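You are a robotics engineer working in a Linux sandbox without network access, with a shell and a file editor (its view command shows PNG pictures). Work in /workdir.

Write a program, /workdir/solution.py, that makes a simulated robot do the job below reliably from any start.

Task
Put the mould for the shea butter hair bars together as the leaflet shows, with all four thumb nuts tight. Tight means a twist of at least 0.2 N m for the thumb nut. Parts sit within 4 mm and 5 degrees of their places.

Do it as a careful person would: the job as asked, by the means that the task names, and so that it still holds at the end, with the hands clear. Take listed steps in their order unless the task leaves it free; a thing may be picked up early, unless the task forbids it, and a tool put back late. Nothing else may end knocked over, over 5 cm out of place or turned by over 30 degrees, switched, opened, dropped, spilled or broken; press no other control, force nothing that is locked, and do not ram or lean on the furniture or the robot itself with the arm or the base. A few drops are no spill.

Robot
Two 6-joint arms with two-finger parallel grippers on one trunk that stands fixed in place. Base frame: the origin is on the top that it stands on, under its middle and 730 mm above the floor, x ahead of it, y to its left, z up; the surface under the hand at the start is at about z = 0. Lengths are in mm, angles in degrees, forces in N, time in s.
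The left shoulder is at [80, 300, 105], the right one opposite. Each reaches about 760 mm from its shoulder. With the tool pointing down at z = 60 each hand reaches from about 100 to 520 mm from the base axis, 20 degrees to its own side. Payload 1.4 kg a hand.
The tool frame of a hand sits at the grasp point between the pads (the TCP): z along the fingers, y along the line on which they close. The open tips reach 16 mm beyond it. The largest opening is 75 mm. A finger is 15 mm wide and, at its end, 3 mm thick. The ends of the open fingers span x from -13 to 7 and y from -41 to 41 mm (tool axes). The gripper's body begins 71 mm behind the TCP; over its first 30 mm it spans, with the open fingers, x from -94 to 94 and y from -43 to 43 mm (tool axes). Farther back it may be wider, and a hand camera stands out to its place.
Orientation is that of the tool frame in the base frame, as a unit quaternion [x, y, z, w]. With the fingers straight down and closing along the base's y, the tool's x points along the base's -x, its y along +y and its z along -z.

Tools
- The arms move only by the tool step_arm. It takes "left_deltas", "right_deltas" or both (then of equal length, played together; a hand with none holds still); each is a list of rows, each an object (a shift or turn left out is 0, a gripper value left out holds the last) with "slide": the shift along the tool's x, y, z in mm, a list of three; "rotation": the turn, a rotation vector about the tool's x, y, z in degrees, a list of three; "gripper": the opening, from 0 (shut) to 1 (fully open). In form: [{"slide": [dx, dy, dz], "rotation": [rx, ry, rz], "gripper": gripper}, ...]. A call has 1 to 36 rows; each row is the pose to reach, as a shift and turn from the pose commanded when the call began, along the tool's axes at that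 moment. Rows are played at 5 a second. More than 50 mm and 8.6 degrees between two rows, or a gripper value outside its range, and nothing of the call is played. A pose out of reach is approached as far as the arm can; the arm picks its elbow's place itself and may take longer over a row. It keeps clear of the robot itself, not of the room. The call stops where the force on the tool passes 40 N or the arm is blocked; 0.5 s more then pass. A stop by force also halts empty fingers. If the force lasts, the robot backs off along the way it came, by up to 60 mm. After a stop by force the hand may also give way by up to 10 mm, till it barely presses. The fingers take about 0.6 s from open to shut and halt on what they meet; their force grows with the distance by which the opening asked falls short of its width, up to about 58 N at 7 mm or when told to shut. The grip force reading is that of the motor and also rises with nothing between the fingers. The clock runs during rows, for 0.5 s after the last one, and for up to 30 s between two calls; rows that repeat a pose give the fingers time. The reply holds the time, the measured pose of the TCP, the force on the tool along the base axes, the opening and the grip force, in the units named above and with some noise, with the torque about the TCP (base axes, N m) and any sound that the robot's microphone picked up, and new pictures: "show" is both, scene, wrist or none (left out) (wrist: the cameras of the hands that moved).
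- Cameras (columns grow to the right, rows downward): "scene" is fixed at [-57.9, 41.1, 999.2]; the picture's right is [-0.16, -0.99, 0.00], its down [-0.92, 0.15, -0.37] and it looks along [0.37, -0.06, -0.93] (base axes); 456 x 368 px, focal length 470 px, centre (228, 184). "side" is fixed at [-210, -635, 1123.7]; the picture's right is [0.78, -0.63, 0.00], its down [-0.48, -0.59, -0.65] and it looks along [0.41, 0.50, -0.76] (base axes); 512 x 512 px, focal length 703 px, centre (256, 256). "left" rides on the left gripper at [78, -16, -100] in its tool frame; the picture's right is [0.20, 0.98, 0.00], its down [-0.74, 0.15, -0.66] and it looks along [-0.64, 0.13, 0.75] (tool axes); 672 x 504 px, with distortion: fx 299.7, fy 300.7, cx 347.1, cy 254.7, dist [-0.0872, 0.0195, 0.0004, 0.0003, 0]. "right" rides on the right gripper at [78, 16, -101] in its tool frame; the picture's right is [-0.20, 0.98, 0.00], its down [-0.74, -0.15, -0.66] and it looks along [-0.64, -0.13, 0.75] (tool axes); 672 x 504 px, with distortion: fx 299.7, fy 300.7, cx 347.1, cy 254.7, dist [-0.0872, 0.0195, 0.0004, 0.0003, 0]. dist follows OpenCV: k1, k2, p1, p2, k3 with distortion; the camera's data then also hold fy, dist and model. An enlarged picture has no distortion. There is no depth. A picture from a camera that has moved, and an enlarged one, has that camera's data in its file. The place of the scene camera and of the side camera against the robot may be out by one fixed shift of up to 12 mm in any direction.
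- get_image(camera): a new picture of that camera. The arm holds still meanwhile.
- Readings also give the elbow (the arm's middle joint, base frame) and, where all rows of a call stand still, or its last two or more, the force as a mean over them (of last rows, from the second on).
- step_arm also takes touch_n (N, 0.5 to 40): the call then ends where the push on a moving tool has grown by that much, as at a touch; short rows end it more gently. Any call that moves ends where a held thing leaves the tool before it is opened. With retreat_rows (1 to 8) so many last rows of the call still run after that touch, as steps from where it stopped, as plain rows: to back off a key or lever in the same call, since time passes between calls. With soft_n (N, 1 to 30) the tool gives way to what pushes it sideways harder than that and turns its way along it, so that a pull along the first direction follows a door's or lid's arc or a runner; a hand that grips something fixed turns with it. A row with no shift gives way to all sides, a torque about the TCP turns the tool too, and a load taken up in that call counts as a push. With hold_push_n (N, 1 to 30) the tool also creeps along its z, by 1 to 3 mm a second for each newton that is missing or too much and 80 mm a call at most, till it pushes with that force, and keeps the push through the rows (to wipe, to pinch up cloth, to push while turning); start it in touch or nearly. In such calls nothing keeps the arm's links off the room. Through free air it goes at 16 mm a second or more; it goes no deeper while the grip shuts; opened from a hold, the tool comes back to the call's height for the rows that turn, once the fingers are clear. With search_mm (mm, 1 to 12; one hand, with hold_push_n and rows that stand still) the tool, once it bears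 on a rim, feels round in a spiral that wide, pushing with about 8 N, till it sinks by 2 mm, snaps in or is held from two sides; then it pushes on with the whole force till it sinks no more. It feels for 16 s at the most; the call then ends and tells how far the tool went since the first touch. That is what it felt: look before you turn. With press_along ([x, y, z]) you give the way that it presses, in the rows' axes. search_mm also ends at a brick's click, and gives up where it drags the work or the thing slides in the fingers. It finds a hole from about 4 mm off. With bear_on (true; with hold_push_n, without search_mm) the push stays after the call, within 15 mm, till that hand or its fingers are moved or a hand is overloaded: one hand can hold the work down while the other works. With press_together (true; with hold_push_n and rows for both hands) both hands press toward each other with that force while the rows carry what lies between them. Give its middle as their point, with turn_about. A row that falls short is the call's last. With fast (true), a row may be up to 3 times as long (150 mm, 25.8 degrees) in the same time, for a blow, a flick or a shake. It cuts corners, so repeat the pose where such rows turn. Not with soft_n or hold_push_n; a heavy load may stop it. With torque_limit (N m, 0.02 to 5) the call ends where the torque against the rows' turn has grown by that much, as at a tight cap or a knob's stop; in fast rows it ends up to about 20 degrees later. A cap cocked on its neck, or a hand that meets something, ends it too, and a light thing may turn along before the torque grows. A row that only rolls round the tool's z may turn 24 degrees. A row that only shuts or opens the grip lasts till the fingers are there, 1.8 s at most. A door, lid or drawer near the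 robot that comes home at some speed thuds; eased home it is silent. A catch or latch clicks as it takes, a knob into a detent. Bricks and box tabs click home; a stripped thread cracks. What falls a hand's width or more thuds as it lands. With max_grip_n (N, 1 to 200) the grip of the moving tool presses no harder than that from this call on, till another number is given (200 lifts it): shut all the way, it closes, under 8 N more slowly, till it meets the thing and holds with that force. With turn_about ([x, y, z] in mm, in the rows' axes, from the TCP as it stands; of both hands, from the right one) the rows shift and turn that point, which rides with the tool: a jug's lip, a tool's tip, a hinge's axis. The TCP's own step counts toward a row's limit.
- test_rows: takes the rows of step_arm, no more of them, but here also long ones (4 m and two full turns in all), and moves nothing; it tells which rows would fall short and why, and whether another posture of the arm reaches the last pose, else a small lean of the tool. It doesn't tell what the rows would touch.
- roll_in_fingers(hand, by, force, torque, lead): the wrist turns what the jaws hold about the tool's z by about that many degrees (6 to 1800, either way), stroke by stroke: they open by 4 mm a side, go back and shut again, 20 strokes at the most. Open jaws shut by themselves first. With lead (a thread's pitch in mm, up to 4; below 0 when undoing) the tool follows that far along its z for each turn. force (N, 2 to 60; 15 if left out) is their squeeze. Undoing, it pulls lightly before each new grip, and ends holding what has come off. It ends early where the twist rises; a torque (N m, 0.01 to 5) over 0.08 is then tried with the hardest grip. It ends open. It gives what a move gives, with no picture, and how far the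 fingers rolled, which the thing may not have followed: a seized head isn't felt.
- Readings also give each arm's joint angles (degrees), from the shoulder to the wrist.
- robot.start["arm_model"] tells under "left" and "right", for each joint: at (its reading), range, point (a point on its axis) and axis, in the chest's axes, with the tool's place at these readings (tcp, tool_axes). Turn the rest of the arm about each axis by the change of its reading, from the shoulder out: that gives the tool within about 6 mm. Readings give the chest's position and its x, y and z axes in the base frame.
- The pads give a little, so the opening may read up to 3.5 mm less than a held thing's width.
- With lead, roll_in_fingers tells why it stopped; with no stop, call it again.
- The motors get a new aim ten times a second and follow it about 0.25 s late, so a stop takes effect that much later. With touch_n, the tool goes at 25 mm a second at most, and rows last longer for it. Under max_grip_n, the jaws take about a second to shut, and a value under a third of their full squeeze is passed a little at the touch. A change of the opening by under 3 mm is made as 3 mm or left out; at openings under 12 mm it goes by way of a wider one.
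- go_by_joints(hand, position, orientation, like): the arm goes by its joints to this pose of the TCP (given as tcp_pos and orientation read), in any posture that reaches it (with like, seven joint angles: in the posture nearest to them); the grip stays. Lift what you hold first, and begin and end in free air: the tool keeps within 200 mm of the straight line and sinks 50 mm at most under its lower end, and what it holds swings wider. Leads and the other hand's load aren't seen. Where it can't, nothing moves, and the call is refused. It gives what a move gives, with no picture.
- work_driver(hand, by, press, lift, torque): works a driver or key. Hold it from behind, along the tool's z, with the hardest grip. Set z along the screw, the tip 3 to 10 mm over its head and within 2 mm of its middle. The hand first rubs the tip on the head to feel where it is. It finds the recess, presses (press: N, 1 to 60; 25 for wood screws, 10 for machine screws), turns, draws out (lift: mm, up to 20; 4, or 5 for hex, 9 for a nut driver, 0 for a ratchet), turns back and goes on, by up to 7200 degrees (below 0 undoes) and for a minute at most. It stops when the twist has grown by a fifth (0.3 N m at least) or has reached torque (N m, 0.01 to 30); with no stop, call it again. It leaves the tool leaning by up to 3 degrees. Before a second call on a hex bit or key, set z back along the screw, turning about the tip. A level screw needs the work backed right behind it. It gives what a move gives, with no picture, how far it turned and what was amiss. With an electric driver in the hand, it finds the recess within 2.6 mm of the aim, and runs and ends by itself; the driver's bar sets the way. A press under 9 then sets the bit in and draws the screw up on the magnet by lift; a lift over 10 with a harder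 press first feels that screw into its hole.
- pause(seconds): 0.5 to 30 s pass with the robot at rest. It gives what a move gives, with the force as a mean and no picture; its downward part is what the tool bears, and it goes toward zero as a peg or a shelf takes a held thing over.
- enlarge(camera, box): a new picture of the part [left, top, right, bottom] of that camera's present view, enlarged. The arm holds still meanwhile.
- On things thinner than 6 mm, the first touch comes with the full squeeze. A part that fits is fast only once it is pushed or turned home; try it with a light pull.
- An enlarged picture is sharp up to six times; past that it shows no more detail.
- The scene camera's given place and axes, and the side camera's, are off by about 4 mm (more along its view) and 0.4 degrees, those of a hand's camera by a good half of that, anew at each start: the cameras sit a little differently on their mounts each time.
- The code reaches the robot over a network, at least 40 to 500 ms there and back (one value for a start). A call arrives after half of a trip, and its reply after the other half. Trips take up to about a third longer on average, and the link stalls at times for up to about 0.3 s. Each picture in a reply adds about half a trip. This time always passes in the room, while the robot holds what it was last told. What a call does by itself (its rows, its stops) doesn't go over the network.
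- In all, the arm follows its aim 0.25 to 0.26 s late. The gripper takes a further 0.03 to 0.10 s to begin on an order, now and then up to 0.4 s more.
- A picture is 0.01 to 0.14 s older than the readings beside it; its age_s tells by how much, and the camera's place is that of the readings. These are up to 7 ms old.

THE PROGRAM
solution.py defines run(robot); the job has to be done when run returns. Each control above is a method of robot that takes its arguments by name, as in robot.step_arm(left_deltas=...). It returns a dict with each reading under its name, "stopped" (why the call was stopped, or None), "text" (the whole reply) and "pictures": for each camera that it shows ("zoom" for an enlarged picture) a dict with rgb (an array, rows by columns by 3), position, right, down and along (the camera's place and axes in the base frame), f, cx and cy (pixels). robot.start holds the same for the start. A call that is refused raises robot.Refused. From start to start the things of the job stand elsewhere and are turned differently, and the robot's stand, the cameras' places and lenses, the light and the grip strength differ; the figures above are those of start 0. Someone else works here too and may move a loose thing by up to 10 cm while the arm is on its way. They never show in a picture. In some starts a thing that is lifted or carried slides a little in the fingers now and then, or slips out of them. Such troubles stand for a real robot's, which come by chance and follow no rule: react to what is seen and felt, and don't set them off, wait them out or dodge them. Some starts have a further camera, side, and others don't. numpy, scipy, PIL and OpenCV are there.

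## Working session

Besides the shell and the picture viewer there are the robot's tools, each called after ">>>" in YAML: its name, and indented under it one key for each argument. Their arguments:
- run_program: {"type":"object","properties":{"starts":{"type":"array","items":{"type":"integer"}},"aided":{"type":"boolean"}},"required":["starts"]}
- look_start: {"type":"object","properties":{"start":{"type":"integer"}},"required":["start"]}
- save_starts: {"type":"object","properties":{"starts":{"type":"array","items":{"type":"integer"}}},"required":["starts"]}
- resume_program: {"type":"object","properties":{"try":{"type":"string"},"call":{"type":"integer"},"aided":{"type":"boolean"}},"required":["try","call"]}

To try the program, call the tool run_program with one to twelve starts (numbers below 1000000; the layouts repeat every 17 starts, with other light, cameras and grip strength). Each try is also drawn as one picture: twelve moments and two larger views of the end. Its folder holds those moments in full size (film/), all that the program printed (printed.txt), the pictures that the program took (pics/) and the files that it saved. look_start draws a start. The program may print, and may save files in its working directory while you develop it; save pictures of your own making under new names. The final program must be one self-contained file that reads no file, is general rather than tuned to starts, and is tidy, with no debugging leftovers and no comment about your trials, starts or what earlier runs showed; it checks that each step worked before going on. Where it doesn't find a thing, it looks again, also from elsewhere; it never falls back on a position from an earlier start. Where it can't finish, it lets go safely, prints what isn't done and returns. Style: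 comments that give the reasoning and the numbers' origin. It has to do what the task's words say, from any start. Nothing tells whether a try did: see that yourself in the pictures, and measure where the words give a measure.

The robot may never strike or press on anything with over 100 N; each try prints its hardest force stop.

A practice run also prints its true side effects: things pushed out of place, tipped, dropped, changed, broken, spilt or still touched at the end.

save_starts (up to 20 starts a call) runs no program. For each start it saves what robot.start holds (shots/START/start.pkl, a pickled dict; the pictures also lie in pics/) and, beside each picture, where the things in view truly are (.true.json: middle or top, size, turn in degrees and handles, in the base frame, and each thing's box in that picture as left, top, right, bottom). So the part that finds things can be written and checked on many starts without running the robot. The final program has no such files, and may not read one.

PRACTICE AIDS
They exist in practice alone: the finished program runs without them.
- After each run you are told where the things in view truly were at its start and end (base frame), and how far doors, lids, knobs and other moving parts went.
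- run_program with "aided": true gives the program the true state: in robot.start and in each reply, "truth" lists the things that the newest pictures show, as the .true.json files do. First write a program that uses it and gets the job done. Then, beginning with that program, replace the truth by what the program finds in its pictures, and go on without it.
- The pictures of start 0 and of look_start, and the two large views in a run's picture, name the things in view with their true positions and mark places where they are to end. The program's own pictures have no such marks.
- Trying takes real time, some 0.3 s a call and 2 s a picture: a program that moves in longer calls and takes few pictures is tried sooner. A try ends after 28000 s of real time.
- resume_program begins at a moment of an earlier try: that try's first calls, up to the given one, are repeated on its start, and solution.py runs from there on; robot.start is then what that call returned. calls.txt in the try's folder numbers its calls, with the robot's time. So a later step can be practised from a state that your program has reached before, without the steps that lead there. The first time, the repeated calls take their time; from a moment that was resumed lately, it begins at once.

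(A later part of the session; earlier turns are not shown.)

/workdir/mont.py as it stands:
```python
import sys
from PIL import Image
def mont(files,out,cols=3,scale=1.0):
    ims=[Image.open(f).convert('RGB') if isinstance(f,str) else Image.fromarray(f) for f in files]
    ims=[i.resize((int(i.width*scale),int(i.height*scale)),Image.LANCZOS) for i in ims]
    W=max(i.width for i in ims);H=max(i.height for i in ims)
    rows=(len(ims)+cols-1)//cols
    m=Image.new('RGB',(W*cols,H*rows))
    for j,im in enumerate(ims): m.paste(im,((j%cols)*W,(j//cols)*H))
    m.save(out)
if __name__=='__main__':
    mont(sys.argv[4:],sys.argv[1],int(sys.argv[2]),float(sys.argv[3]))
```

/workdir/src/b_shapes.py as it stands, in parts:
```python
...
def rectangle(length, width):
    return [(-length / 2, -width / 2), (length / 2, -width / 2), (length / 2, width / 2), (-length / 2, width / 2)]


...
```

>>> run_program:
  starts: [0,1,2,3,4,5,6,7,9,11]
  aided: true

```text
start 0: the program ran to its end; ended at 189 s after 72 calls; force stops 0; side effects: none; picture: runs/018_start0/film.png
truly, at the start (base frame, mm): long mould wall middle [338.0, 268.0, 23.0], turned 92.0 degrees; mould end wall middle [361.0, -300.0, 28.0], turned -114.0 degrees; clamp bar middle [133.0, -36.0, 7.0], turned 103.0 degrees; long mould wall middle [398.0, 288.0, 23.0], turned 88.0 degrees; mould end wall middle [394.0, -314.0, 28.0], turned -114.0 degrees; clamp bar middle [192.0, 126.0, 7.0], turned -89.0 degrees; long divider middle [427.0, -329.0, 27.0], turned -114.0 degrees; cross divider middle [262.0, -256.0, 35.0], turned -114.0 degrees; cross divider middle [295.0, -271.0, 35.0], turned -114.0 degrees; cross divider middle [328.0, -285.0, 35.0], turned -114.0 degrees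; thumb nut middle [92.0, 75.0, 8.0], turned -82.0 degrees; thumb nut middle [225.0, 357.0, 8.0], turned 3.0 degrees; thumb nut middle [450.0, 322.0, 8.0], turned -56.0 degrees; thumb nut middle [244.0, 305.0, 8.0], turned 145.0 degrees; slotted block middle [345.0, -293.0, 8.0], turned -24.0 degrees; small hair roller middle [385.0, -531.0, 31.0], turned -180.0 degrees
truly, at the end (base frame, mm): long mould wall middle [338.0, 268.0, 23.0], turned 92.0 degrees; mould end wall middle [166.0, -386.0, 23.0], turned 95.0 degrees; clamp bar middle [133.0, -36.0, 7.0], turned 103.0 degrees; long mould wall middle [398.0, 288.0, 23.0], turned 88.0 degrees; mould end wall middle [364.0, -294.0, 20.0], turned -98.0 degrees; clamp bar middle [192.0, 126.0, 7.0], turned -89.0 degrees; long divider middle [145.0, -180.0, 2.0], turned -40.0 degrees; cross divider middle [263.0, -256.0, 35.0], turned -114.0 degrees; cross divider middle [314.0, -442.0, 30.0], turned 141.0 degrees; cross divider middle [326.0, -284.0, 35.0], turned -114.0 degrees; thumb nut middle [92.0, 75.0, 8.0], turned -82.0 degrees; thumb nut middle [225.0, 357.0, 8.0], turned 3.0 degrees; thumb nut middle [450.0, 322.0, 8.0], turned -56.0 degrees; thumb nut middle [244.0, 305.0, 8.0], turned 145.0 degrees; slotted block middle [345.0, -293.0, 8.0], turned -24.0 degrees; large hair roller middle [319.0, -531.0, 31.0], turned -180.0 degrees
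k 1
cross the block is not where it was
calls 72 time 188.3 cpu 14

start 1: the program ran to its end; ended at 259 s after 89 calls; force stops 0; side effects: none; picture: runs/018_start1/film.png
truly, at the start (base frame, mm): long mould wall middle [503.0, 545.0, 23.0], turned 175.0 degrees; mould end wall middle [251.0, -97.0, 28.0], turned -99.0 degrees; clamp bar middle [132.0, 143.0, 7.0], turned 160.0 degrees; long mould wall middle [436.0, 286.0, 23.0], turned 97.0 degrees; mould end wall middle [287.0, -103.0, 28.0], turned -99.0 degrees; clamp bar middle [242.0, 380.0, 7.0], turned 37.0 degrees; long divider middle [322.0, -109.0, 27.0], turned -99.0 degrees; cross divider middle [144.0, -80.0, 35.0], turned -99.0 degrees; cross divider middle [180.0, -86.0, 35.0], turned -99.0 degrees; cross divider middle [216.0, -92.0, 35.0], turned -99.0 degrees; thumb nut middle [437.0, 481.0, 8.0], turned 97.0 degrees; thumb nut middle [141.0, 529.0, 8.0], turned -178.0 degrees; thumb nut middle [280.0, 618.0, 8.0], turned -147.0 degrees; thumb nut middle [176.0, 237.0, 8.0], turned 81.0 degrees; small hair roller middle [385.0, -331.0, 31.0], turned -180.0 degrees; large hair roller middle [319.0, -331.0, 31.0], turned -180.0 degrees
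truly, at the end (base frame, mm): long mould wall middle [503.0, 545.0, 23.0], turned 175.0 degrees; mould end wall middle [247.0, -52.0, 20.0], turned -99.0 degrees; clamp bar middle [132.0, 143.0, 7.0], turned 160.0 degrees; long mould wall middle [436.0, 286.0, 23.0], turned 97.0 degrees; mould end wall middle [278.0, -239.0, 23.0], turned 180.0 degrees; clamp bar middle [242.0, 380.0, 7.0], turned 37.0 degrees; long divider middle [429.0, -237.0, 22.0], turned -160.0 degrees; cross divider middle [92.0, 463.0, 2.0], turned -7.0 degrees; cross divider middle [178.0, -83.0, 35.0], turned -99.0 degrees; cross divider middle [213.0, -91.0, 35.0], turned -99.0 degrees; thumb nut middle [437.0, 481.0, 8.0], turned 97.0 degrees; thumb nut middle [141.0, 529.0, 8.0], turned -178.0 degrees; thumb nut middle [280.0, 618.0, 8.0], turned -147.0 degrees; thumb nut middle [176.0, 237.0, 8.0], turned 81.0 degrees; slotted block middle [233.0, -95.0, 8.0], turned -9.0 degrees; large hair roller middle [319.0, -331.0, 31.0], turned -180.0 degrees
k 1
calls 89 time 258.5 cpu 16

start 2: the program ran to its end; ended at 270 s after 102 calls; force stops 0; side effects: none; picture: runs/018_start2/film.png
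truly, at the start (base frame, mm): long mould wall middle [446.0, 715.0, 23.0], turned 81.0 degrees; mould end wall middle [257.0, 99.0, 28.0], turned -92.0 degrees; clamp bar middle [192.0, 757.0, 7.0], turned 161.0 degrees; long mould wall middle [185.0, 592.0, 23.0], turned -1.0 degrees; mould end wall middle [293.0, 98.0, 28.0], turned -92.0 degrees; clamp bar middle [141.0, 522.0, 7.0], turned 165.0 degrees; long divider middle [329.0, 97.0, 27.0], turned -92.0 degrees; cross divider middle [149.0, 102.0, 35.0], turned -92.0 degrees; cross divider middle [185.0, 101.0, 35.0], turned -92.0 degrees; cross divider middle [221.0, 100.0, 35.0], turned -92.0 degrees; thumb nut middle [185.0, 391.0, 8.0], turned -126.0 degrees; thumb nut middle [16.0, 736.0, 8.0], turned -3.0 degrees; thumb nut middle [374.0, 693.0, 8.0], turned 116.0 degrees; thumb nut middle [296.0, 812.0, 8.0], turned -65.0 degrees; medium hair roller middle [385.0, -267.0, 31.0], turned -180.0 degrees; small hair roller middle [385.0, -335.0, 31.0], turned -180.0 degrees
truly, at the end (base frame, mm): long mould wall middle [446.0, 715.0, 23.0], turned 81.0 degrees; mould end wall middle [410.0, 261.0, 23.0], turned -119.0 degrees; clamp bar middle [192.0, 757.0, 7.0], turned 161.0 degrees; long mould wall middle [185.0, 592.0, 23.0], turned -1.0 degrees; mould end wall middle [164.0, 645.0, 23.0], turned -177.0 degrees; clamp bar middle [141.0, 522.0, 7.0], turned 165.0 degrees; long divider middle [328.0, 99.0, 27.0], turned -91.0 degrees; cross divider middle [251.0, 233.0, 30.0], turned 1.0 degrees; cross divider middle [340.0, 513.0, 12.0], turned -19.0 degrees; cross divider middle [222.0, 98.0, 35.0], turned -91.0 degrees; thumb nut middle [185.0, 391.0, 8.0], turned -126.0 degrees; thumb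 nut middle [16.0, 736.0, 8.0], turned -3.0 degrees; thumb nut middle [374.0, 693.0, 8.0], turned 116.0 degrees; thumb nut middle [296.0, 812.0, 8.0], turned -65.0 degrees; slotted block middle [240.0, 99.0, 8.0], turned -1.0 degrees; large hair roller middle [385.0, -199.0, 31.0], turned 180.0 degrees
k 2
calls 102 time 269.5 cpu 16

start 3: the program ran to its end; ended at 242 s after 104 calls; force stops 0; side effects: none; picture: runs/018_start3/film.png
truly, at the start (base frame, mm): long mould wall middle [399.0, 153.0, 23.0], turned -95.0 degrees; mould end wall middle [260.0, -358.0, 28.0], turned -85.0 degrees; clamp bar middle [121.0, -146.0, 7.0], turned 167.0 degrees; long mould wall middle [469.0, 149.0, 23.0], turned -84.0 degrees; mould end wall middle [296.0, -355.0, 28.0], turned -85.0 degrees; clamp bar middle [157.0, 83.0, 7.0], turned 81.0 degrees; long divider middle [332.0, -351.0, 27.0], turned -85.0 degrees; cross divider middle [152.0, -368.0, 35.0], turned -85.0 degrees; cross divider middle [188.0, -365.0, 35.0], turned -85.0 degrees; cross divider middle [224.0, -361.0, 35.0], turned -85.0 degrees; thumb nut middle [420.0, -39.0, 8.0], turned -169.0 degrees; thumb nut middle [260.0, 183.0, 8.0], turned -11.0 degrees; thumb nut middle [324.0, 128.0, 8.0], turned -89.0 degrees; thumb nut middle [265.0, 88.0, 8.0], turned 133.0 degrees; leaflet middle [584.0, -223.0, 133.0], turned -86.0 degrees; slotted block middle [242.0, -360.0, 8.0], turned 5.0 degrees
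truly, at the end (base frame, mm): long mould wall middle [399.0, 153.0, 23.0], turned -95.0 degrees; mould end wall middle [122.0, -535.0, 4.0], turned -174.0 degrees; clamp bar middle [121.0, -146.0, 7.0], turned 167.0 degrees; long mould wall middle [469.0, 149.0, 23.0], turned -84.0 degrees; mould end wall middle [135.0, -93.0, 23.0], turned -3.0 degrees; clamp bar middle [157.0, 83.0, 7.0], turned 81.0 degrees; long divider middle [332.0, -349.0, 27.0], turned -85.0 degrees; cross divider middle [75.0, -466.0, 2.0], turned 149.0 degrees; cross divider middle [422.0, -183.0, 2.0], turned 77.0 degrees; cross divider middle [270.0, -507.0, 2.0], turned 8.0 degrees; thumb nut middle [420.0, -39.0, 8.0], turned -169.0 degrees; thumb nut middle [260.0, 183.0, 8.0], turned -11.0 degrees; thumb nut middle [324.0, 128.0, 8.0], turned -89.0 degrees; thumb nut middle [265.0, 88.0, 8.0], turned 133.0 degrees; slotted block middle [242.0, -360.0, 8.0], turned 5.0 degrees; mould base middle [301.0, -120.0, 40.0], turned -90.0 degrees
k 2
calls 104 time 241.7 cpu 16

start 4: the program ran to its end; ended at 333 s after 110 calls; force stops 0; side effects: none; picture: runs/018_start4/film.png
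truly, at the start (base frame, mm): long mould wall middle [362.0, 452.0, 23.0], turned 81.0 degrees; mould end wall middle [279.0, -114.0, 28.0], turned -67.0 degrees; clamp bar middle [539.0, 485.0, 7.0], turned 79.0 degrees; long mould wall middle [431.0, 143.0, 23.0], turned -76.0 degrees; mould end wall middle [312.0, -99.0, 28.0], turned -67.0 degrees; clamp bar middle [296.0, 420.0, 7.0], turned -89.0 degrees; long divider middle [345.0, -85.0, 27.0], turned -67.0 degrees; cross divider middle [179.0, -156.0, 35.0], turned -67.0 degrees; cross divider middle [213.0, -142.0, 35.0], turned -67.0 degrees; cross divider middle [246.0, -128.0, 35.0], turned -67.0 degrees; thumb nut middle [165.0, 441.0, 8.0], turned -130.0 degrees; thumb nut middle [67.0, 424.0, 8.0], turned -21.0 degrees; thumb nut middle [131.0, 184.0, 8.0], turned -83.0 degrees; thumb nut middle [26.0, 564.0, 8.0], turned -157.0 degrees; small hair roller middle [385.0, -331.0, 31.0], turned -180.0 degrees; large hair roller middle [319.0, -331.0, 31.0], turned -180.0 degrees
truly, at the end (base frame, mm): long mould wall middle [362.0, 452.0, 23.0], turned 81.0 degrees; mould end wall middle [126.0, 140.0, 4.0], turned 19.0 degrees; clamp bar middle [539.0, 485.0, 7.0], turned 79.0 degrees; long mould wall middle [431.0, 143.0, 23.0], turned -76.0 degrees; mould end wall middle [375.0, -238.0, 23.0], turned -160.0 degrees; clamp bar middle [296.0, 420.0, 7.0], turned -89.0 degrees; long divider middle [348.0, -86.0, 27.0], turned -67.0 degrees; cross divider middle [258.0, 426.0, 9.0], turned 97.0 degrees; cross divider middle [200.0, 29.0, 30.0], turned -40.0 degrees; cross divider middle [245.0, -126.0, 35.0], turned -67.0 degrees; thumb nut middle [165.0, 441.0, 8.0], turned -130.0 degrees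; thumb nut middle [67.0, 424.0, 8.0], turned -21.0 degrees; thumb nut middle [131.0, 184.0, 8.0], turned -83.0 degrees; thumb nut middle [26.0, 564.0, 8.0], turned -157.0 degrees; slotted block middle [262.0, -121.0, 8.0], turned 23.0 degrees; small hair roller middle [385.0, -331.0, 31.0], turned -180.0 degrees
k 2
calls 110 time 332.6 cpu 16

start 5: the program ran to its end; ended at 232 s after 96 calls; force stops 0; side effects: none; picture: runs/018_start5/film.png
truly, at the start (base frame, mm): long mould wall middle [316.0, 227.0, 23.0], turned -82.0 degrees; mould end wall middle [307.0, -281.0, 28.0], turned -66.0 degrees; clamp bar middle [156.0, 408.0, 7.0], turned -15.0 degrees; long mould wall middle [413.0, 242.0, 23.0], turned 99.0 degrees; mould end wall middle [340.0, -267.0, 28.0], turned -66.0 degrees; clamp bar middle [444.0, 48.0, 7.0], turned 72.0 degrees; long divider middle [373.0, -252.0, 27.0], turned -66.0 degrees; cross divider middle [208.0, -324.0, 35.0], turned -66.0 degrees; cross divider middle [241.0, -310.0, 35.0], turned -66.0 degrees; cross divider middle [274.0, -295.0, 35.0], turned -66.0 degrees; thumb nut middle [252.0, 223.0, 8.0], turned -149.0 degrees; thumb nut middle [400.0, 445.0, 8.0], turned 96.0 degrees; thumb nut middle [529.0, 265.0, 8.0], turned 145.0 degrees; thumb nut middle [123.0, 216.0, 8.0], turned -127.0 degrees; slotted block middle [290.0, -288.0, 8.0], turned 24.0 degrees; small hair roller middle [385.0, -531.0, 31.0], turned -180.0 degrees
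truly, at the end (base frame, mm): long mould wall middle [316.0, 227.0, 23.0], turned -82.0 degrees; mould end wall middle [133.0, -467.0, 4.0], turned -180.0 degrees; clamp bar middle [156.0, 408.0, 7.0], turned -15.0 degrees; long mould wall middle [413.0, 242.0, 23.0], turned 99.0 degrees; mould end wall middle [138.0, -135.0, 23.0], turned 20.0 degrees; clamp bar middle [444.0, 48.0, 7.0], turned 72.0 degrees; long divider middle [372.0, -251.0, 27.0], turned -67.0 degrees; cross divider middle [188.0, -358.0, 12.0], turned -75.0 degrees; cross divider middle [356.0, -434.0, 30.0], turned 39.0 degrees; cross divider middle [196.0, -3.0, 2.0], turned 80.0 degrees; thumb nut middle [252.0, 223.0, 8.0], turned -149.0 degrees; thumb nut middle [400.0, 445.0, 8.0], turned 96.0 degrees; thumb nut middle [529.0, 265.0, 8.0], turned 145.0 degrees; thumb nut middle [123.0, 216.0, 8.0], turned -127.0 degrees; slotted block middle [291.0, -288.0, 8.0], turned 23.0 degrees; medium hair roller middle [253.0, -531.0, 31.0], turned -180.0 degrees
k 2
calls 96 time 231.4 cpu 14

start 6: the program ran to its end; ended at 160 s after 67 calls; force stops 0; side effects: none; picture: runs/018_start6/film.png
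truly, at the start (base frame, mm): long mould wall middle [401.0, 394.0, 23.0], turned 2.0 degrees; mould end wall middle [260.0, -315.0, 28.0], turned -82.0 degrees; clamp bar middle [384.0, 293.0, 7.0], turned 5.0 degrees; long mould wall middle [108.0, -11.0, 23.0], turned 82.0 degrees; mould end wall middle [296.0, -310.0, 28.0], turned -82.0 degrees; clamp bar middle [418.0, 175.0, 7.0], turned 97.0 degrees; long divider middle [331.0, -305.0, 27.0], turned -82.0 degrees; cross divider middle [153.0, -329.0, 35.0], turned -82.0 degrees; cross divider middle [189.0, -324.0, 35.0], turned -82.0 degrees; cross divider middle [224.0, -319.0, 35.0], turned -82.0 degrees; thumb nut middle [124.0, 200.0, 8.0], turned 157.0 degrees; thumb nut middle [314.0, 206.0, 8.0], turned -114.0 degrees; thumb nut middle [233.0, 156.0, 8.0], turned -163.0 degrees; thumb nut middle [232.0, 355.0, 8.0], turned 41.0 degrees; slotted block middle [242.0, -317.0, 8.0], turned 8.0 degrees; small hair roller middle [385.0, -531.0, 31.0], turned -180.0 degrees
truly, at the end (base frame, mm): long mould wall middle [401.0, 394.0, 23.0], turned 2.0 degrees; mould end wall middle [230.0, -324.0, 39.0], turned -83.0 degrees; clamp bar middle [384.0, 293.0, 7.0], turned 5.0 degrees; long mould wall middle [108.0, -11.0, 23.0], turned 82.0 degrees; mould end wall middle [168.0, -105.0, 23.0], turned 59.0 degrees; clamp bar middle [418.0, 175.0, 7.0], turned 97.0 degrees; long divider middle [389.0, -453.0, 2.0], turned 22.0 degrees; cross divider middle [153.0, -329.0, 35.0], turned -82.0 degrees; cross divider middle [189.0, -324.0, 35.0], turned -82.0 degrees; cross divider middle [221.0, -320.0, 35.0], turned -82.0 degrees; thumb nut middle [124.0, 200.0, 8.0], turned 157.0 degrees; thumb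 nut middle [314.0, 206.0, 8.0], turned -114.0 degrees; thumb nut middle [233.0, 156.0, 8.0], turned -163.0 degrees; thumb nut middle [232.0, 355.0, 8.0], turned 41.0 degrees; slotted block middle [242.0, -317.0, 8.0], turned 8.0 degrees; medium hair roller middle [253.0, -531.0, 31.0], turned -180.0 degrees
k 0
cross the block is not where it was
calls 67 time 159.2 cpu 14

start 7: the program ran to its end; ended at 272 s after 101 calls; force stops 0; side effects: none; picture: runs/018_start7/film.png
truly, at the start (base frame, mm): long mould wall middle [351.0, 190.0, 23.0], turned -96.0 degrees; mould end wall middle [341.0, -318.0, 28.0], turned -88.0 degrees; clamp bar middle [78.0, 128.0, 7.0], turned -121.0 degrees; long mould wall middle [401.0, 195.0, 23.0], turned 90.0 degrees; mould end wall middle [377.0, -316.0, 28.0], turned -88.0 degrees; clamp bar middle [190.0, 277.0, 7.0], turned -106.0 degrees; long divider middle [413.0, -315.0, 27.0], turned -88.0 degrees; cross divider middle [233.0, -322.0, 35.0], turned -88.0 degrees; cross divider middle [269.0, -320.0, 35.0], turned -88.0 degrees; cross divider middle [305.0, -319.0, 35.0], turned -88.0 degrees; thumb nut middle [502.0, 112.0, 8.0], turned 90.0 degrees; thumb nut middle [232.0, 118.0, 8.0], turned -175.0 degrees; thumb nut middle [144.0, -142.0, 8.0], turned 21.0 degrees; thumb nut middle [484.0, 197.0, 8.0], turned 144.0 degrees; slotted block middle [323.0, -318.0, 8.0], turned 2.0 degrees; leaflet middle [581.0, -137.0, 133.0], turned -87.0 degrees
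truly, at the end (base frame, mm): long mould wall middle [351.0, 190.0, 23.0], turned -96.0 degrees; mould end wall middle [156.0, -406.0, 23.0], turned 87.0 degrees; clamp bar middle [78.0, 128.0, 7.0], turned -121.0 degrees; long mould wall middle [401.0, 195.0, 23.0], turned 90.0 degrees; mould end wall middle [159.0, -70.0, 23.0], turned 21.0 degrees; clamp bar middle [190.0, 277.0, 7.0], turned -106.0 degrees; long divider middle [406.0, -314.0, 38.0], turned -88.0 degrees; cross divider middle [313.0, -439.0, 10.0], turned 14.0 degrees; cross divider middle [150.0, 95.0, 2.0], turned 45.0 degrees; cross divider middle [270.0, -322.0, 18.0], turned -88.0 degrees; thumb nut middle [502.0, 112.0, 8.0], turned 90.0 degrees; thumb nut middle [232.0, 118.0, 8.0], turned -175.0 degrees; thumb nut middle [144.0, -142.0, 8.0], turned 21.0 degrees; thumb nut middle [484.0, 197.0, 8.0], turned 144.0 degrees; slotted block middle [323.0, -318.0, 8.0], turned 2.0 degrees; medium hair roller middle [253.0, -581.0, 31.0], turned -180.0 degrees
k 2
calls 101 time 271.4 cpu 16

start 9: the program ran to its end; ended at 175 s after 70 calls; force stops 0; side effects: none; picture: runs/018_start9/film.png
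truly, at the start (base frame, mm): long mould wall middle [195.0, 760.0, 23.0], turned 6.0 degrees; mould end wall middle [346.0, 5.0, 28.0], turned -86.0 degrees; clamp bar middle [384.0, 483.0, 7.0], turned 79.0 degrees; long mould wall middle [157.0, 422.0, 23.0], turned -103.0 degrees; mould end wall middle [382.0, 8.0, 28.0], turned -86.0 degrees; clamp bar middle [459.0, 496.0, 7.0], turned 96.0 degrees; long divider middle [418.0, 10.0, 27.0], turned -86.0 degrees; cross divider middle [238.0, -3.0, 35.0], turned -86.0 degrees; cross divider middle [274.0, 0.0, 35.0], turned -86.0 degrees; cross divider middle [310.0, 3.0, 35.0], turned -86.0 degrees; thumb nut middle [243.0, 615.0, 8.0], turned 111.0 degrees; thumb nut middle [80.0, 508.0, 8.0], turned 164.0 degrees; thumb nut middle [143.0, 581.0, 8.0], turned -179.0 degrees; thumb nut middle [368.0, 599.0, 8.0], turned 108.0 degrees; large hair roller middle [385.0, -299.0, 31.0], turned 180.0 degrees; small hair roller middle [385.0, -231.0, 31.0], turned -180.0 degrees
truly, at the end (base frame, mm): long mould wall middle [195.0, 760.0, 23.0], turned 6.0 degrees; mould end wall middle [332.0, 2.0, 25.0], turned -86.0 degrees; clamp bar middle [384.0, 483.0, 7.0], turned 79.0 degrees; long mould wall middle [157.0, 422.0, 23.0], turned -103.0 degrees; mould end wall middle [151.0, 153.0, 23.0], turned -20.0 degrees; clamp bar middle [459.0, 496.0, 7.0], turned 96.0 degrees; long divider middle [118.0, 8.0, 22.0], turned -79.0 degrees; cross divider middle [226.0, -44.0, 18.0], turned -91.0 degrees; cross divider middle [275.0, 0.0, 35.0], turned -86.0 degrees; cross divider middle [308.0, 2.0, 35.0], turned -86.0 degrees; thumb nut middle [243.0, 615.0, 8.0], turned 111.0 degrees; thumb nut middle [80.0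, 508.0, 8.0], turned 164.0 degrees; thumb nut middle [143.0, 581.0, 8.0], turned -179.0 degrees; thumb nut middle [368.0, 599.0, 8.0], turned 108.0 degrees; slotted block middle [329.0, 4.0, 8.0], turned 4.0 degrees; small hair roller middle [385.0, -231.0, 31.0], turned -180.0 degrees
k 0
calls 70 time 174.5 cpu 12

start 11: the program ran to its end; ended at 236 s after 102 calls; force stops 0; side effects: none; picture: runs/018_start11/film.png
truly, at the start (base frame, mm): long mould wall middle [364.0, 331.0, 23.0], turned -92.0 degrees; mould end wall middle [304.0, -274.0, 28.0], turned -103.0 degrees; clamp bar middle [241.0, 294.0, 7.0], turned -101.0 degrees; long mould wall middle [472.0, 340.0, 23.0], turned -107.0 degrees; mould end wall middle [339.0, -282.0, 28.0], turned -103.0 degrees; clamp bar middle [103.0, 86.0, 7.0], turned 121.0 degrees; long divider middle [374.0, -290.0, 27.0], turned -103.0 degrees; cross divider middle [199.0, -250.0, 35.0], turned -103.0 degrees; cross divider middle [234.0, -258.0, 35.0], turned -103.0 degrees; cross divider middle [269.0, -266.0, 35.0], turned -103.0 degrees; thumb nut middle [305.0, 351.0, 8.0], turned 25.0 degrees; thumb nut middle [206.0, 432.0, 8.0], turned 177.0 degrees; thumb nut middle [312.0, 428.0, 8.0], turned 158.0 degrees; thumb nut middle [130.0, 240.0, 8.0], turned 151.0 degrees; slotted block middle [287.0, -270.0, 8.0], turned -13.0 degrees; small hair roller middle [385.0, -481.0, 31.0], turned -180.0 degrees
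truly, at the end (base frame, mm): long mould wall middle [364.0, 331.0, 23.0], turned -92.0 degrees; mould end wall middle [175.0, -56.0, 23.0], turned -99.0 degrees; clamp bar middle [241.0, 294.0, 7.0], turned -101.0 degrees; long mould wall middle [472.0, 340.0, 23.0], turned -107.0 degrees; mould end wall middle [134.0, -147.0, 23.0], turned -119.0 degrees; clamp bar middle [103.0, 86.0, 7.0], turned 121.0 degrees; long divider middle [373.0, -290.0, 18.0], turned -97.0 degrees; cross divider middle [171.0, -227.0, 12.0], turned -81.0 degrees; cross divider middle [143.0, 119.0, 2.0], turned -77.0 degrees; cross divider middle [423.0, -128.0, 2.0], turned -73.0 degrees; thumb nut middle [305.0, 351.0, 8.0], turned 25.0 degrees; thumb nut middle [206.0, 432.0, 8.0], turned 177.0 degrees; thumb nut middle [312.0, 428.0, 8.0], turned 158.0 degrees; thumb nut middle [130.0, 240.0, 8.0], turned 151.0 degrees; slotted block middle [287.0, -270.0, 8.0], turned -13.0 degrees; large hair roller middle [319.0, -481.0, 31.0], turned -180.0 degrees
k 2
calls 102 time 236.1 cpu 16
```

```bash
cd /workdir; ls runs/018_*/snap*R_1.jpg; python3 - <<'EOF'
import glob
from PIL import Image, ImageDraw
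from mont import mont
import numpy as np
fs=sorted(glob.glob('runs/018_*/snap*R_1.jpg'))
ims=[]
for f in fs:
    im=Image.open(f).convert('RGB').crop((130,20,560,330)); d=ImageDraw.Draw(im); d.rectangle((0,0,200,14),fill='black'); d.text((2,1),f[9:],fill='white'); ims.append(np.array(im))
mont(ims,'v/m.png',4,1.0)
EOF
```

```text
runs/018_start0/snap1endR_1.jpg
runs/018_start1/snap1endR_1.jpg
runs/018_start1/snap4crossR_1.jpg
runs/018_start11/snap2longR_1.jpg
runs/018_start2/snap2longR_1.jpg
runs/018_start2/snap5crossR_1.jpg
runs/018_start3/snap2longR_1.jpg
runs/018_start3/snap5crossR_1.jpg
runs/018_start4/snap2longR_1.jpg
runs/018_start4/snap5crossR_1.jpg
runs/018_start5/snap2longR_1.jpg
runs/018_start6/snap0endR_1.jpg
runs/018_start7/snap2longR_1.jpg
runs/018_start7/snap5crossR_1.jpg
runs/018_start9/snap0endR_1.jpg
runs/018_start9/snap3crossR_1.jpg
```

View /workdir/v/m.png

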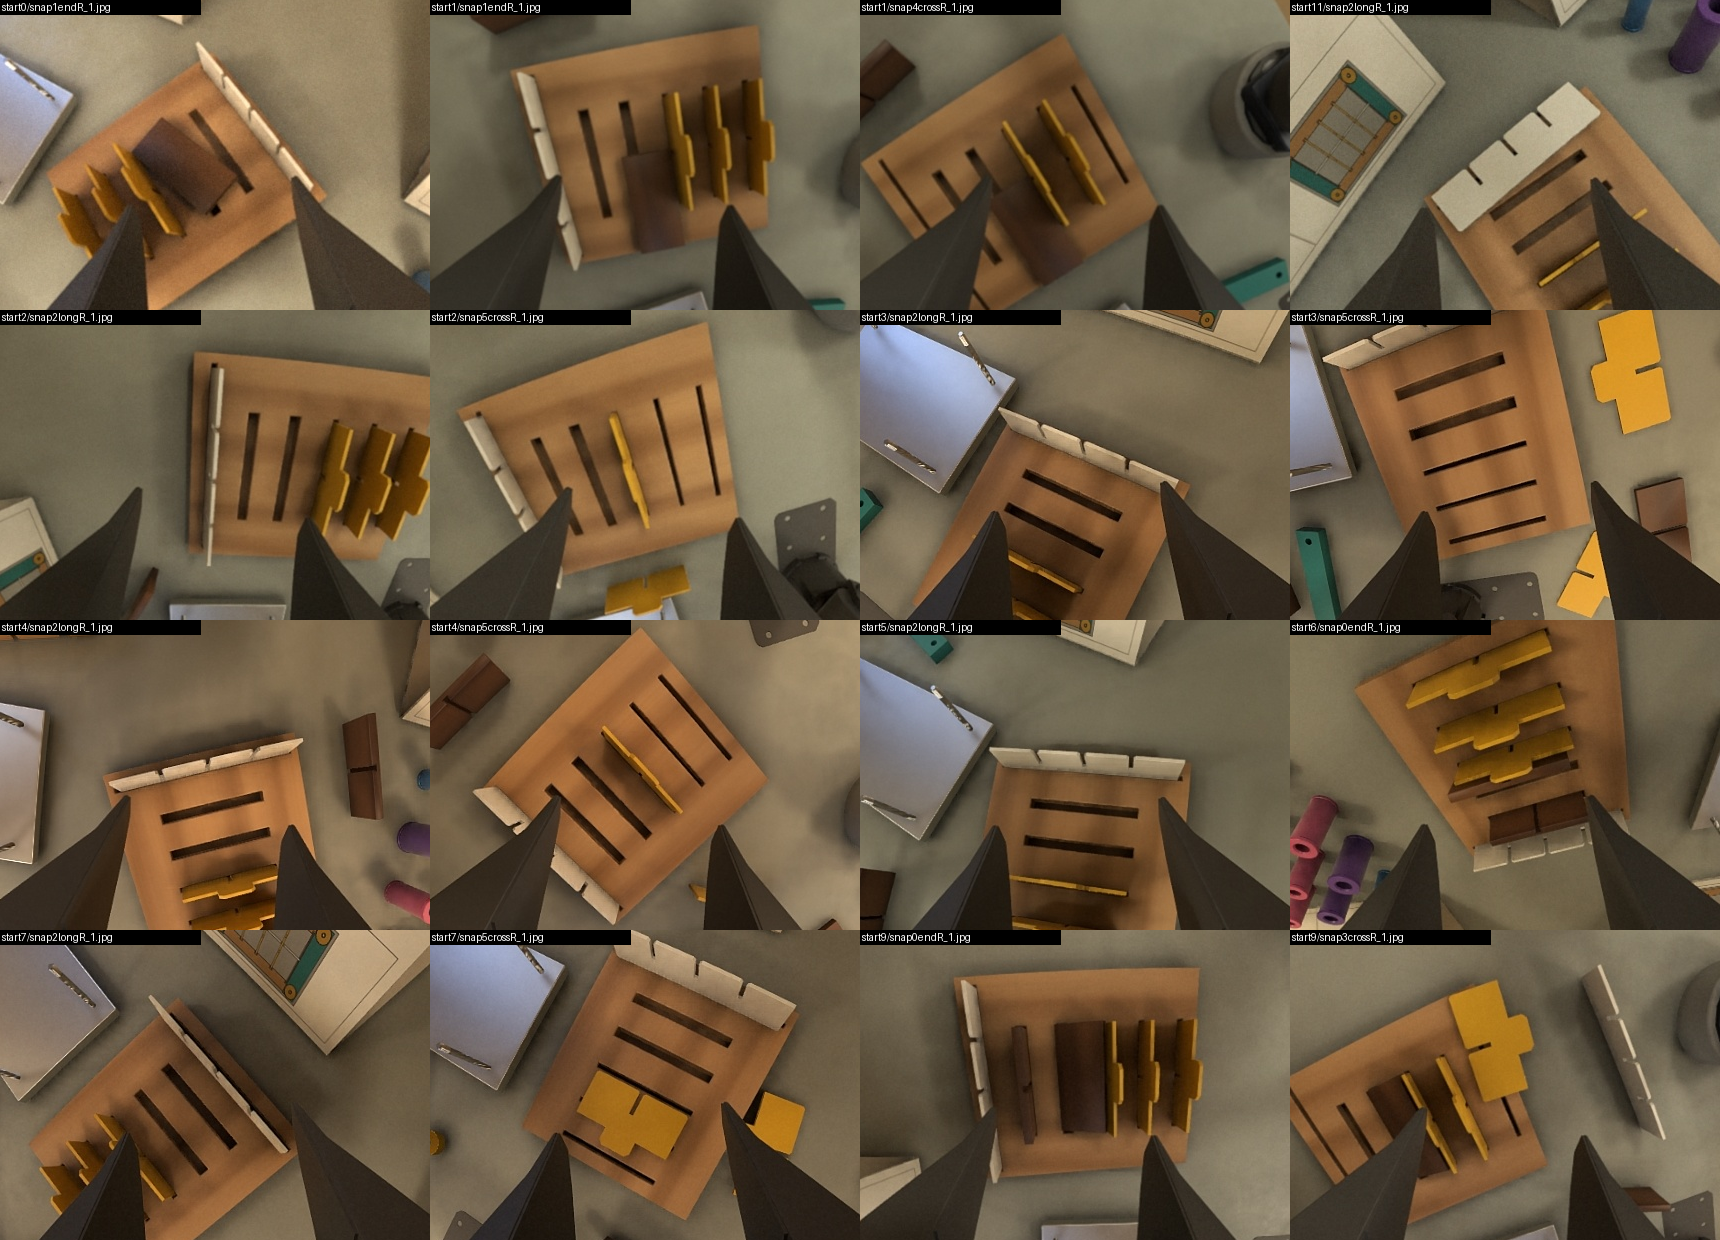

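```bash
cd /workdir; ls runs/016_start116/pics | tail -30; grep -v "  view\|in hand" runs/016_start116/log.txt | grep -n "DROPPED" ; grep -v "  view\|in hand" runs/016_start116/log.txt | tail -60 | cut -c1-200
```

```text
806_zoom.json
806_zoom.png
812_right.json
812_right.png
813_zoom.json
813_zoom.png
819_right.json
819_right.png
820_zoom.json
820_zoom.png
826_right.json
826_right.png
827_zoom.json
827_zoom.png
835_right.json
835_right.png
836_zoom.json
836_zoom.png
845_right.json
845_right.png
846_zoom.json
846_zoom.png
879_right.json
879_right.png
881_left.json
881_left.png
883_left.json
883_left.png
885_left.json
885_left.png
201: 465  867.6 DROPPED nut at [-34.6 174.5 127.1]
1673 1717.1 test_rows -> left hand would fall short: row 2, 3, 4, 5, 6, 7, 8, 9, 10, 11, 12, 13, 14, 15, 16, 17, 18, 19, 20, 21 (row 2: the arm would meet the robot's body; short by 9.0 mm and 6.0 deg
1674 1717.1 test_rows -> left hand would fall short: row 2, 3, 4, 5, 6, 7, 8, 9, 10, 11, 12, 13, 14, 15, 16, 17, 18, 19, 20, 21 (row 2: the arm would meet the robot's body; short by 10.0 mm and 8.0 de
1675 1717.1 test_rows -> left hand would fall short: row 3, 4, 5, 6, 7, 8, 9, 10, 11, 12, 13, 14, 15, 16, 17, 18, 19, 20, 21 (row 3: the arm would meet the robot's body; short by 16.0 mm and 8.0 degre
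1676 1717.1 test_rows -> left hand would fall short: row 2, 3, 4, 5, 6, 7, 8, 9, 10, 11, 12, 13, 14, 15, 16, 17, 18, 19, 20, 21 (row 2: the arm would meet the robot's body; short by 10.0 mm and 7.0 de
1677 1717.1 test_rows -> left hand would fall short: row 2, 3, 4, 5, 6, 7, 8, 9, 10, 11, 12, 13, 14, 15, 16, 17, 18, 19, 20, 21 (row 2: the arm would meet the robot's body; short by 8.0 mm and 6.0 deg
1678 1717.1 test_rows -> left hand would fall short: row 2, 3, 4, 5, 6, 7, 8, 9, 10, 11, 12, 13, 14, 15, 16, 17, 18, 19, 20, 21 (row 2: the arm would meet the robot's body; short by 10.0 mm and 8.0 de
1679 1717.1 test_rows -> left hand would fall short: row 3, 4, 5, 6, 7, 8, 9, 10, 21 (row 3: the arm would meet the robot's body; short by 24.0 mm and 12.0 degrees; no clear posture reaches the last p
1680 1717.1 test_rows -> left hand would fall short: row 3, 4, 5, 6, 7, 8, 9, 10, 11, 12, 13, 14, 15, 16, 17, 18, 19, 20, 21 (row 3: the arm would meet the robot's body; short by 20.0 mm and 10.0 degr
1681 1717.1 test_rows -> left hand would fall short: row 4, 5, 6, 7, 8, 9, 10, 11, 12, 13, 14, 15, 16, 17, 18, 19, 20, 21 (row 4: the arm would meet the robot's body; short by 23.0 mm and 9.0 degrees;
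1682 1717.1 test_rows -> left hand would fall short: row 3, 4, 5, 6, 7, 8, 9, 10, 19, 20, 21 (row 3: the arm would meet the robot's body; short by 9.0 mm and 3.0 degrees; no clear posture reaches the 
1683 1717.1 test_rows -> left hand would fall short: row 2, 3, 4, 5, 6, 7, 8, 9, 10, 11, 12, 13, 14, 15, 16, 17, 18, 19, 20, 21 (row 2: the arm would meet the robot's body; short by 4.0 mm and 3.0 deg
1684 1717.1 test_rows -> left hand would fall short: row 2, 3, 4, 5, 6, 7, 8, 9, 10, 11, 12, 13, 14, 15, 16, 17, 18, 19, 20, 21 (row 2: the arm would meet the robot's body; short by 10.0 mm and 7.0 de
1685 1717.1 test_rows -> left hand would fall short: row 17, 18, 19, 20, 21 (row 17: the arm would meet the robot's body; short by 22.0 mm and 0.0 degrees; no clear posture reaches the last pose from 
1686 1717.1 test_rows -> left hand would fall short: row 2, 3, 4, 5, 6, 7, 8, 9, 10, 11, 12, 13, 14, 15, 16, 17, 18, 19, 20, 21 (row 2: the arm would meet the robot's body; short by 8.0 mm and 6.0 deg
1687 1717.1 test_rows -> left hand would fall short: row 3, 4, 5, 6, 7, 8, 9, 10, 11, 12, 13, 14, 15, 16, 17, 18, 19, 20, 21 (row 3: the arm would meet the robot's body; short by 27.0 mm and 14.0 degr
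1688 1717.1 test_rows -> left hand would fall short: row 20, 21, 22 (row 20: the arm would meet the robot's body; short by 13.0 mm and 0.0 degrees; no clear posture reaches the last pose from here; it
1689 1717.1 test_rows -> left hand would fall short: row 3, 4, 5, 6, 7, 8, 9, 10, 11, 12, 13, 14, 15, 16, 17, 18, 19, 20, 21 (row 3: the arm would meet the robot's body; short by 7.0 mm and 3.0 degree
1690 1717.1 test_rows -> left hand would fall short: row 4, 5, 6, 7, 8, 9, 10, 11, 12, 13, 14, 15, 16, 17, 18, 19, 20, 21 (row 4: the arm would meet the robot's body; short by 26.0 mm and 9.0 degrees;
1691 1717.1 test_rows -> left hand would fall short: row 4, 5, 6, 7, 8, 9, 10, 11, 12, 13, 14, 15, 16, 17, 18, 19, 20, 21 (row 4: the arm would meet the robot's body; short by 16.0 mm and 6.0 degrees;
1692 1717.1 test_rows -> left hand would fall short: row 3, 4, 5, 6, 7, 8, 9 (row 3: the arm would meet the robot's body; short by 9.0 mm and 3.0 degrees; another posture of the arm reaches the last p
1693 1717.1 test_rows -> left hand would fall short: row 4, 5, 6, 7, 8, 9, 10, 11, 12, 13, 14, 15, 16, 17, 18, 19, 20, 21 (row 4: the arm would meet the robot's body; short by 29.0 mm and 12.0 degrees
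1694 1717.1 test_rows -> left hand would fall short: row 3, 4, 5, 6, 7, 8, 9, 10, 11, 12, 13, 14, 15, 16, 17, 18, 19, 20, 21 (row 3: the arm would meet the robot's body; short by 27.0 mm and 14.0 degr
1695 1717.1 test_rows -> left hand would fall short: row 3, 4, 5, 6, 7, 8, 9, 10, 11, 12, 13, 14, 15, 16, 17, 18, 19, 20, 21 (row 3: the arm would meet the robot's body; short by 5.0 mm and 2.0 degree
1696 1717.1 test_rows -> left hand would fall short: row 2, 3, 4, 5, 6, 7, 8, 9, 10, 11, 12, 13, 14, 15, 16, 17, 18, 19, 20, 21 (row 2: the arm would meet the robot's body; short by 10.0 mm and 7.0 de
1697 1717.1 test_rows -> left hand would fall short: row 3, 4, 5, 6, 7, 8, 9, 10, 11, 12, 13, 14, 15, 16, 17, 18, 19, 20, 21 (row 3: the arm would meet the robot's body; short by 9.0 mm and 4.0 degree
1698 1717.1 test_rows -> left hand would fall short: row 2, 3, 4, 5, 6, 7, 8, 9, 10, 11, 12, 13, 14, 15, 16, 17, 18, 19, 20, 21 (row 2: the arm would meet the robot's body; short by 11.0 mm and 9.0 de
1699 1717.1 test_rows -> left hand would fall short: row 2, 3, 4, 5, 6, 7, 8, 9, 10, 11, 12, 13, 14, 15, 16, 17, 18, 19, 20, 21, 22 (row 2: the arm would meet the robot's body; short by 11.0 mm and 8.
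1700 1717.1 test_rows -> left hand would fall short: row 4, 5, 6, 7, 8, 9, 10, 11, 12, 13, 14, 15, 16, 17, 18, 19, 20, 21 (row 4: the arm would meet the robot's body; short by 21.0 mm and 9.0 degrees;
1701 1717.1 test_rows -> left hand would fall short: row 2, 3, 4, 5, 6, 7, 8, 9, 10, 11, 12, 13, 14, 15, 16, 17, 18, 19, 20, 21 (row 2: the arm would meet the robot's body; short by 10.0 mm and 7.0 de
1702 1717.1 test_rows -> left hand would fall short: row 3, 4, 5, 6, 7, 8, 9, 10, 11, 12, 13, 14, 15, 16, 17, 18, 19, 20, 21 (row 3: the arm would meet the robot's body; short by 27.0 mm and 14.0 degr
1703 1717.1 test_rows -> left hand would fall short: row 2, 3, 4, 5, 6, 7, 8, 9, 10, 11, 12, 13, 14, 15, 16, 17, 18, 19, 20, 21, 22 (row 2: the arm would meet the robot's body; short by 11.0 mm and 8.
1704 1717.1 test_rows -> left hand would fall short: row 2, 3, 4, 5, 6, 7, 8, 9, 10 (row 2: the arm would meet the robot's body; short by 10.0 mm and 8.0 degrees; another posture of the arm reaches th
1705 1717.1 test_rows -> left hand would fall short: row 4, 5, 6, 7, 8, 9, 10, 11, 12, 13, 14, 15, 16, 17, 18, 19, 20, 21, 22 (row 4: the arm would meet the robot's body; short by 20.0 mm and 7.0 degr
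1706 1717.1 test_rows -> left hand would fall short: row 3, 4, 5, 6, 7, 8, 9, 10, 11, 12, 13, 14, 15, 16, 17, 18, 19, 20, 21 (row 3: the arm would meet the robot's body; short by 7.0 mm and 3.0 degree
1707 1717.1 test_rows -> left hand would fall short: row 3, 4, 5, 6, 7, 8, 9, 10, 11, 12, 13, 14, 15, 16, 17, 18, 19, 20, 21 (row 3: the arm would meet the robot's body; short by 27.0 mm and 14.0 degr
1708 1717.1 test_rows -> left hand would fall short: row 3, 4, 5, 6, 7, 8, 9, 10, 11, 12, 13, 14, 15, 16, 17, 18, 19, 20, 21 (row 3: the arm would meet the robot's body; short by 27.0 mm and 15.0 degr
1709 1717.1 test_rows -> left hand would fall short: row 2, 3, 4, 5, 6, 7, 8, 9, 10, 11, 12, 13, 14, 15, 16, 17, 18, 19, 20, 21 (row 2: the arm would meet the robot's body; short by 11.0 mm and 8.0 de
1710 1717.1 test_rows -> left hand would fall short: row 2, 3, 4, 5, 6, 7, 8, 9, 10, 11, 12, 13, 14, 15, 16, 17, 18, 19, 20, 21 (row 2: the arm would meet the robot's body; short by 10.0 mm and 8.0 de
1711 1717.1 test_rows -> left hand would fall short: row 4, 5, 6, 7, 8, 9, 10, 11, 12, 13, 14, 15, 16, 17, 18, 19, 20, 21 (row 4: the arm would meet the robot's body; short by 28.0 mm and 9.0 degrees;
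1712 1717.1 test_rows -> left hand would fall short: row 3, 4, 5, 6, 7, 8, 9, 10, 11, 12, 13, 14, 15, 16, 17, 18, 19, 20, 21 (row 3: the arm would meet the robot's body; short by 20.0 mm and 10.0 degr
1713 1717.1 test_rows -> left hand would fall short: row 4, 5, 6, 7, 8, 9, 10, 11, 12, 13, 14, 15, 16, 17, 18, 19, 20, 21 (row 4: the arm would meet the robot's body; short by 23.0 mm and 9.0 degrees;
1714 1717.1 test_rows -> left hand would fall short: row 2, 3, 4, 5, 6, 7, 8, 9, 10, 11, 12, 13, 14, 15, 16, 17, 18, 19, 20, 21 (row 2: the arm would meet the robot's body; short by 9.0 mm and 6.0 deg
1715 1717.1 test_rows -> left hand would fall short: row 2, 3, 4, 5, 6, 7, 8, 9, 10, 11, 12, 13, 14, 15, 16, 17, 18, 19, 20, 21 (row 2: the arm would meet the robot's body; short by 10.0 mm and 8.0 de
1716 1717.1 test_rows -> left hand would fall short: row 3, 4, 5, 6, 7, 8, 9, 10, 11, 12, 13, 14, 15, 16, 17, 18, 19, 20, 21 (row 3: the arm would meet the robot's body; short by 16.0 mm and 8.0 degre
1717 1717.1 test_rows -> left hand would fall short: row 2, 3, 4, 5, 6, 7, 8, 9, 10, 11, 12, 13, 14, 15, 16, 17, 18, 19, 20, 21 (row 2: the arm would meet the robot's body; short by 10.0 mm and 7.0 de
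1718 1717.1 test_rows -> left hand would fall short: row 2, 3, 4, 5, 6, 7, 8, 9, 10, 11, 12, 13, 14, 15, 16, 17, 18, 19, 20, 21 (row 2: the arm would meet the robot's body; short by 8.0 mm and 6.0 deg
1719 1717.1 test_rows -> left hand would fall short: row 2, 3, 4, 5, 6, 7, 8, 9, 10, 11, 12, 13, 14, 15, 16, 17, 18, 19, 20, 21 (row 2: the arm would meet the robot's body; short by 10.0 mm and 8.0 de
1720 1717.1 test_rows -> left hand would fall short: row 3, 4, 5, 6, 7, 8, 9, 10 (row 3: the arm would meet the robot's body; short by 24.0 mm and 12.0 degrees; another posture of the arm reaches the 
1721 1717.1 test_rows -> left hand would fall short: row 3, 4, 5, 6, 7, 8, 9, 10, 11, 12, 13, 14, 15, 16, 17, 18, 19, 20, 21 (row 3: the arm would meet the robot's body; short by 20.0 mm and 10.0 degr
1722 1717.1 test_rows -> left hand would fall short: row 4, 5, 6, 7, 8, 9, 10, 11, 12, 13, 14, 15, 16, 17, 18, 19, 20, 21 (row 4: the arm would meet the robot's body; short by 23.0 mm and 9.0 degrees;
1723 1717.1 test_rows -> left hand would fall short: row 3, 4, 5, 6, 7, 8, 9, 10, 19, 20 (row 3: the arm would meet the robot's body; short by 9.0 mm and 3.0 degrees; another posture of the arm reache
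1724 1717.1 test_rows -> left hand would fall short: row 2, 3, 4, 5, 6, 7, 8, 9, 10, 11, 12, 13, 14, 15, 16, 17, 18, 19, 20, 21 (row 2: the arm would meet the robot's body; short by 4.0 mm and 3.0 deg
1725 1717.1 test_rows -> left hand would fall short: row 2, 3, 4, 5, 6, 7, 8, 9, 10, 11, 12, 13, 14, 15, 16, 17, 18, 19, 20, 21 (row 2: the arm would meet the robot's body; short by 10.0 mm and 7.0 de
1726 1717.1 test_rows -> left hand would fall short: row 17, 18, 19, 20, 21 (row 17: the arm would meet the robot's body; short by 22.0 mm and 0.0 degrees; no clear posture reaches the last pose from 
1727 1717.1 test_rows -> left hand would fall short: row 2, 3, 4, 5, 6, 7, 8, 9, 10, 11, 12, 13, 14, 15, 16, 17, 18, 19, 20, 21 (row 2: the arm would meet the robot's body; short by 8.0 mm and 6.0 deg
1728 1717.1 test_rows -> left hand would fall short: row 3, 4, 5, 6, 7, 8, 9, 10, 11, 12, 13, 14, 15, 16, 17, 18, 19, 20, 21 (row 3: the arm would meet the robot's body; short by 27.0 mm and 14.0 degr
1729 1717.1 test_rows -> left hand would fall short: row 20, 21 (row 20: the arm would meet the robot's body; short by 13.0 mm and 0.0 degrees; another posture of the arm reaches the last pose)
1729 1717.1 TROUBLE no hand can bring the nut to its place
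1729 1717.1 CHECKPOINT nut ['364384', '243560'] 4302
1729 1717.1 HOPELESS too many troubles with the thumb nut
```

```bash
cd /workdir; grep -v "  view\|in hand\|test_rows" runs/016_start116/log.txt | sed -n '/DROPPED/,+30p' | cut -c1-160; ls runs/016_start116/pics | awk -F_ '$1>460 && $1<600' | grep png | tr '\n' ' '; grep -n "thud\|sound" runs/01[4-6]*/log.txt | cut -c1-220 | head
```

```text
 465  867.6 DROPPED nut at [-34.6 174.5 127.1]
 473  893.1 plan nut left cost 3.5 spot 0 margin 6 grasp [-0.3  2.  19. ] [ 0. -0. -1.]
 481  926.3 near [-0.7 -0.4 -1.3] [ 0.1 -0.4  0.2]
 483  929.8 at grasp [-0.9  0.5  0. ] [ 0.1  0.3 -0.1]
 489  945.8 line up [ 1.1 -0.3 -0. ] [-2.6 -8.6 -0.1] height 31.5 worst 1.17 leeway 4.7
 492  949.9 line up [ 0.3 -0.6 -0. ] [-0.3  0.  -0.3] height 7.4 worst 0.67 leeway 4.9
 495  954.9 dipped -0.9 [-1.   0.1  6.6]
 499  967.1 turned [ 0.6 -1.5  6.4] lag [ 0.1  0.4  0.9 -0.8 -0.  -1.2]
 502  971.5 pulled [ 0.6 -1.5  6.5]
 506  980.7 wound back arc 248 nut 5.6 hand [-3.4  1.  24.1] base [283.8  81.2   7.1] 90.0
 508  990.1 spin lag [ 0.6  1.4 -0.8  0.2 -0.6 -1.6] M [0.01, -0.05, 0.08] width 25.9
 509  993.3 spin lag [-0.6 -0.1  1.2  1.   0.3 -2.2] M [-0.16, -0.01, 0.1] width 25.7
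 513 1000.6 wound back arc 248 nut 5.1 hand [ 0.2  1.2 21. ] base [283.7  81.3   7.1] 90.1
 515 1010.0 spin lag [ 0.6  0.9 -1.1  1.1 -0.9 -2.9] M [0.11, -0.03, 0.09] width 25.0
 516 1013.2 spin lag [-0.8 -0.5  0.9  1.1  1.  -2.1] M [-0.19, 0.01, 0.08] width 24.4
 520 1020.5 wound back arc 248 nut 4.4 hand [-0.9  2.1 22.2] base [283.5  81.    7.1] 90.0
 522 1029.8 spin lag [ 0.7  1.2 -1.   0.9 -0.9 -2.8] M [0.12, 0.02, 0.09] width 25.9
 523 1033.0 spin lag [-0.4 -0.5  1.2  0.8  1.1 -1.9] M [-0.19, -0.05, 0.12] width 25.9
 527 1040.3 wound back arc 248 nut 3.7 hand [-1.7  2.2 22.6] base [283.2  80.8   7.1] 89.9
 529 1050.0 spin lag [ 0.8  1.1 -0.9  0.6 -0.8 -2.3] M [-0.06, -0.05, 0.07] width 24.3
 530 1053.2 spin lag [-0.6 -0.4  1.2  1.   0.5 -2.5] M [-0.32, -0.03, 0.1] width 24.3
 534 1060.5 wound back arc 248 nut 3.1 hand [-1.5  0.8 21.6] base [283.4  80.9   7.1] 89.9
 536 1070.0 spin lag [ 0.5  1.  -1.1  0.7 -0.9 -1.4] M [0.0, -0.13, 0.1] width 25.9
 537 1073.3 spin lag [-0.7 -0.5  1.   1.   0.6 -2.2] M [-0.15, 0.06, 0.08] width 25.9
 541 1080.6 wound back arc 248 nut 2.3 hand [-1.5  0.8 21.3] base [283.5  81.    7.1] 89.8
 543 1088.8 spin lag [ 0.6  1.  -1.1 -1.6 -1.  -2.7] M [0.1, -0.08, 0.08] width 24.3
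 544 1092.1 spin lag [-0.5 -0.7  1.2  0.9  0.9 -2. ] M [-0.21, -0.06, 0.08] width 24.3
 548 1099.3 wound back arc 248 nut 1.6 hand [-1.8  1.9 21.4] base [283.2  80.7   7.1] 89.8
 550 1109.2 spin lag [ 0.6  1.1 -1.2 -1.5 -0.9 -1.4] M [0.12, -0.25, 0.11] width 25.9
 551 1112.6 spin lag [-0.5 -0.7  1.1  0.9  0.7 -1.7] M [-0.28, -0.06, 0.1] width 26.0
 555 1119.9 wound back arc 248 nut 1.0 hand [-1.5  1.6 21.8] base [283.5  81.    7.1] 89.8
461_zoom.png 464_left.png 465_zoom.png 501_right.png 504_left.png 506_left.png 508_left.png 513_left.png 519_zoom.png 520_zoom.png 521_zoom.png 522_zoom.png 525_right.png 528_left.png 531_left.png 533_left.png 538_left.png 539_zoom.png 541_left.png 542_zoom.png 544_left.png 545_zoom.png 548_left.png 549_zoom.png 551_left.png 552_zoom.png 556_left.png 557_zoom.png 563_left.png 564_zoom.png 570_left.png 571_zoom.png 578_left.png 579_zoom.png 585_left.png 586_zoom.png 592_left.png 593_zoom.png 
```

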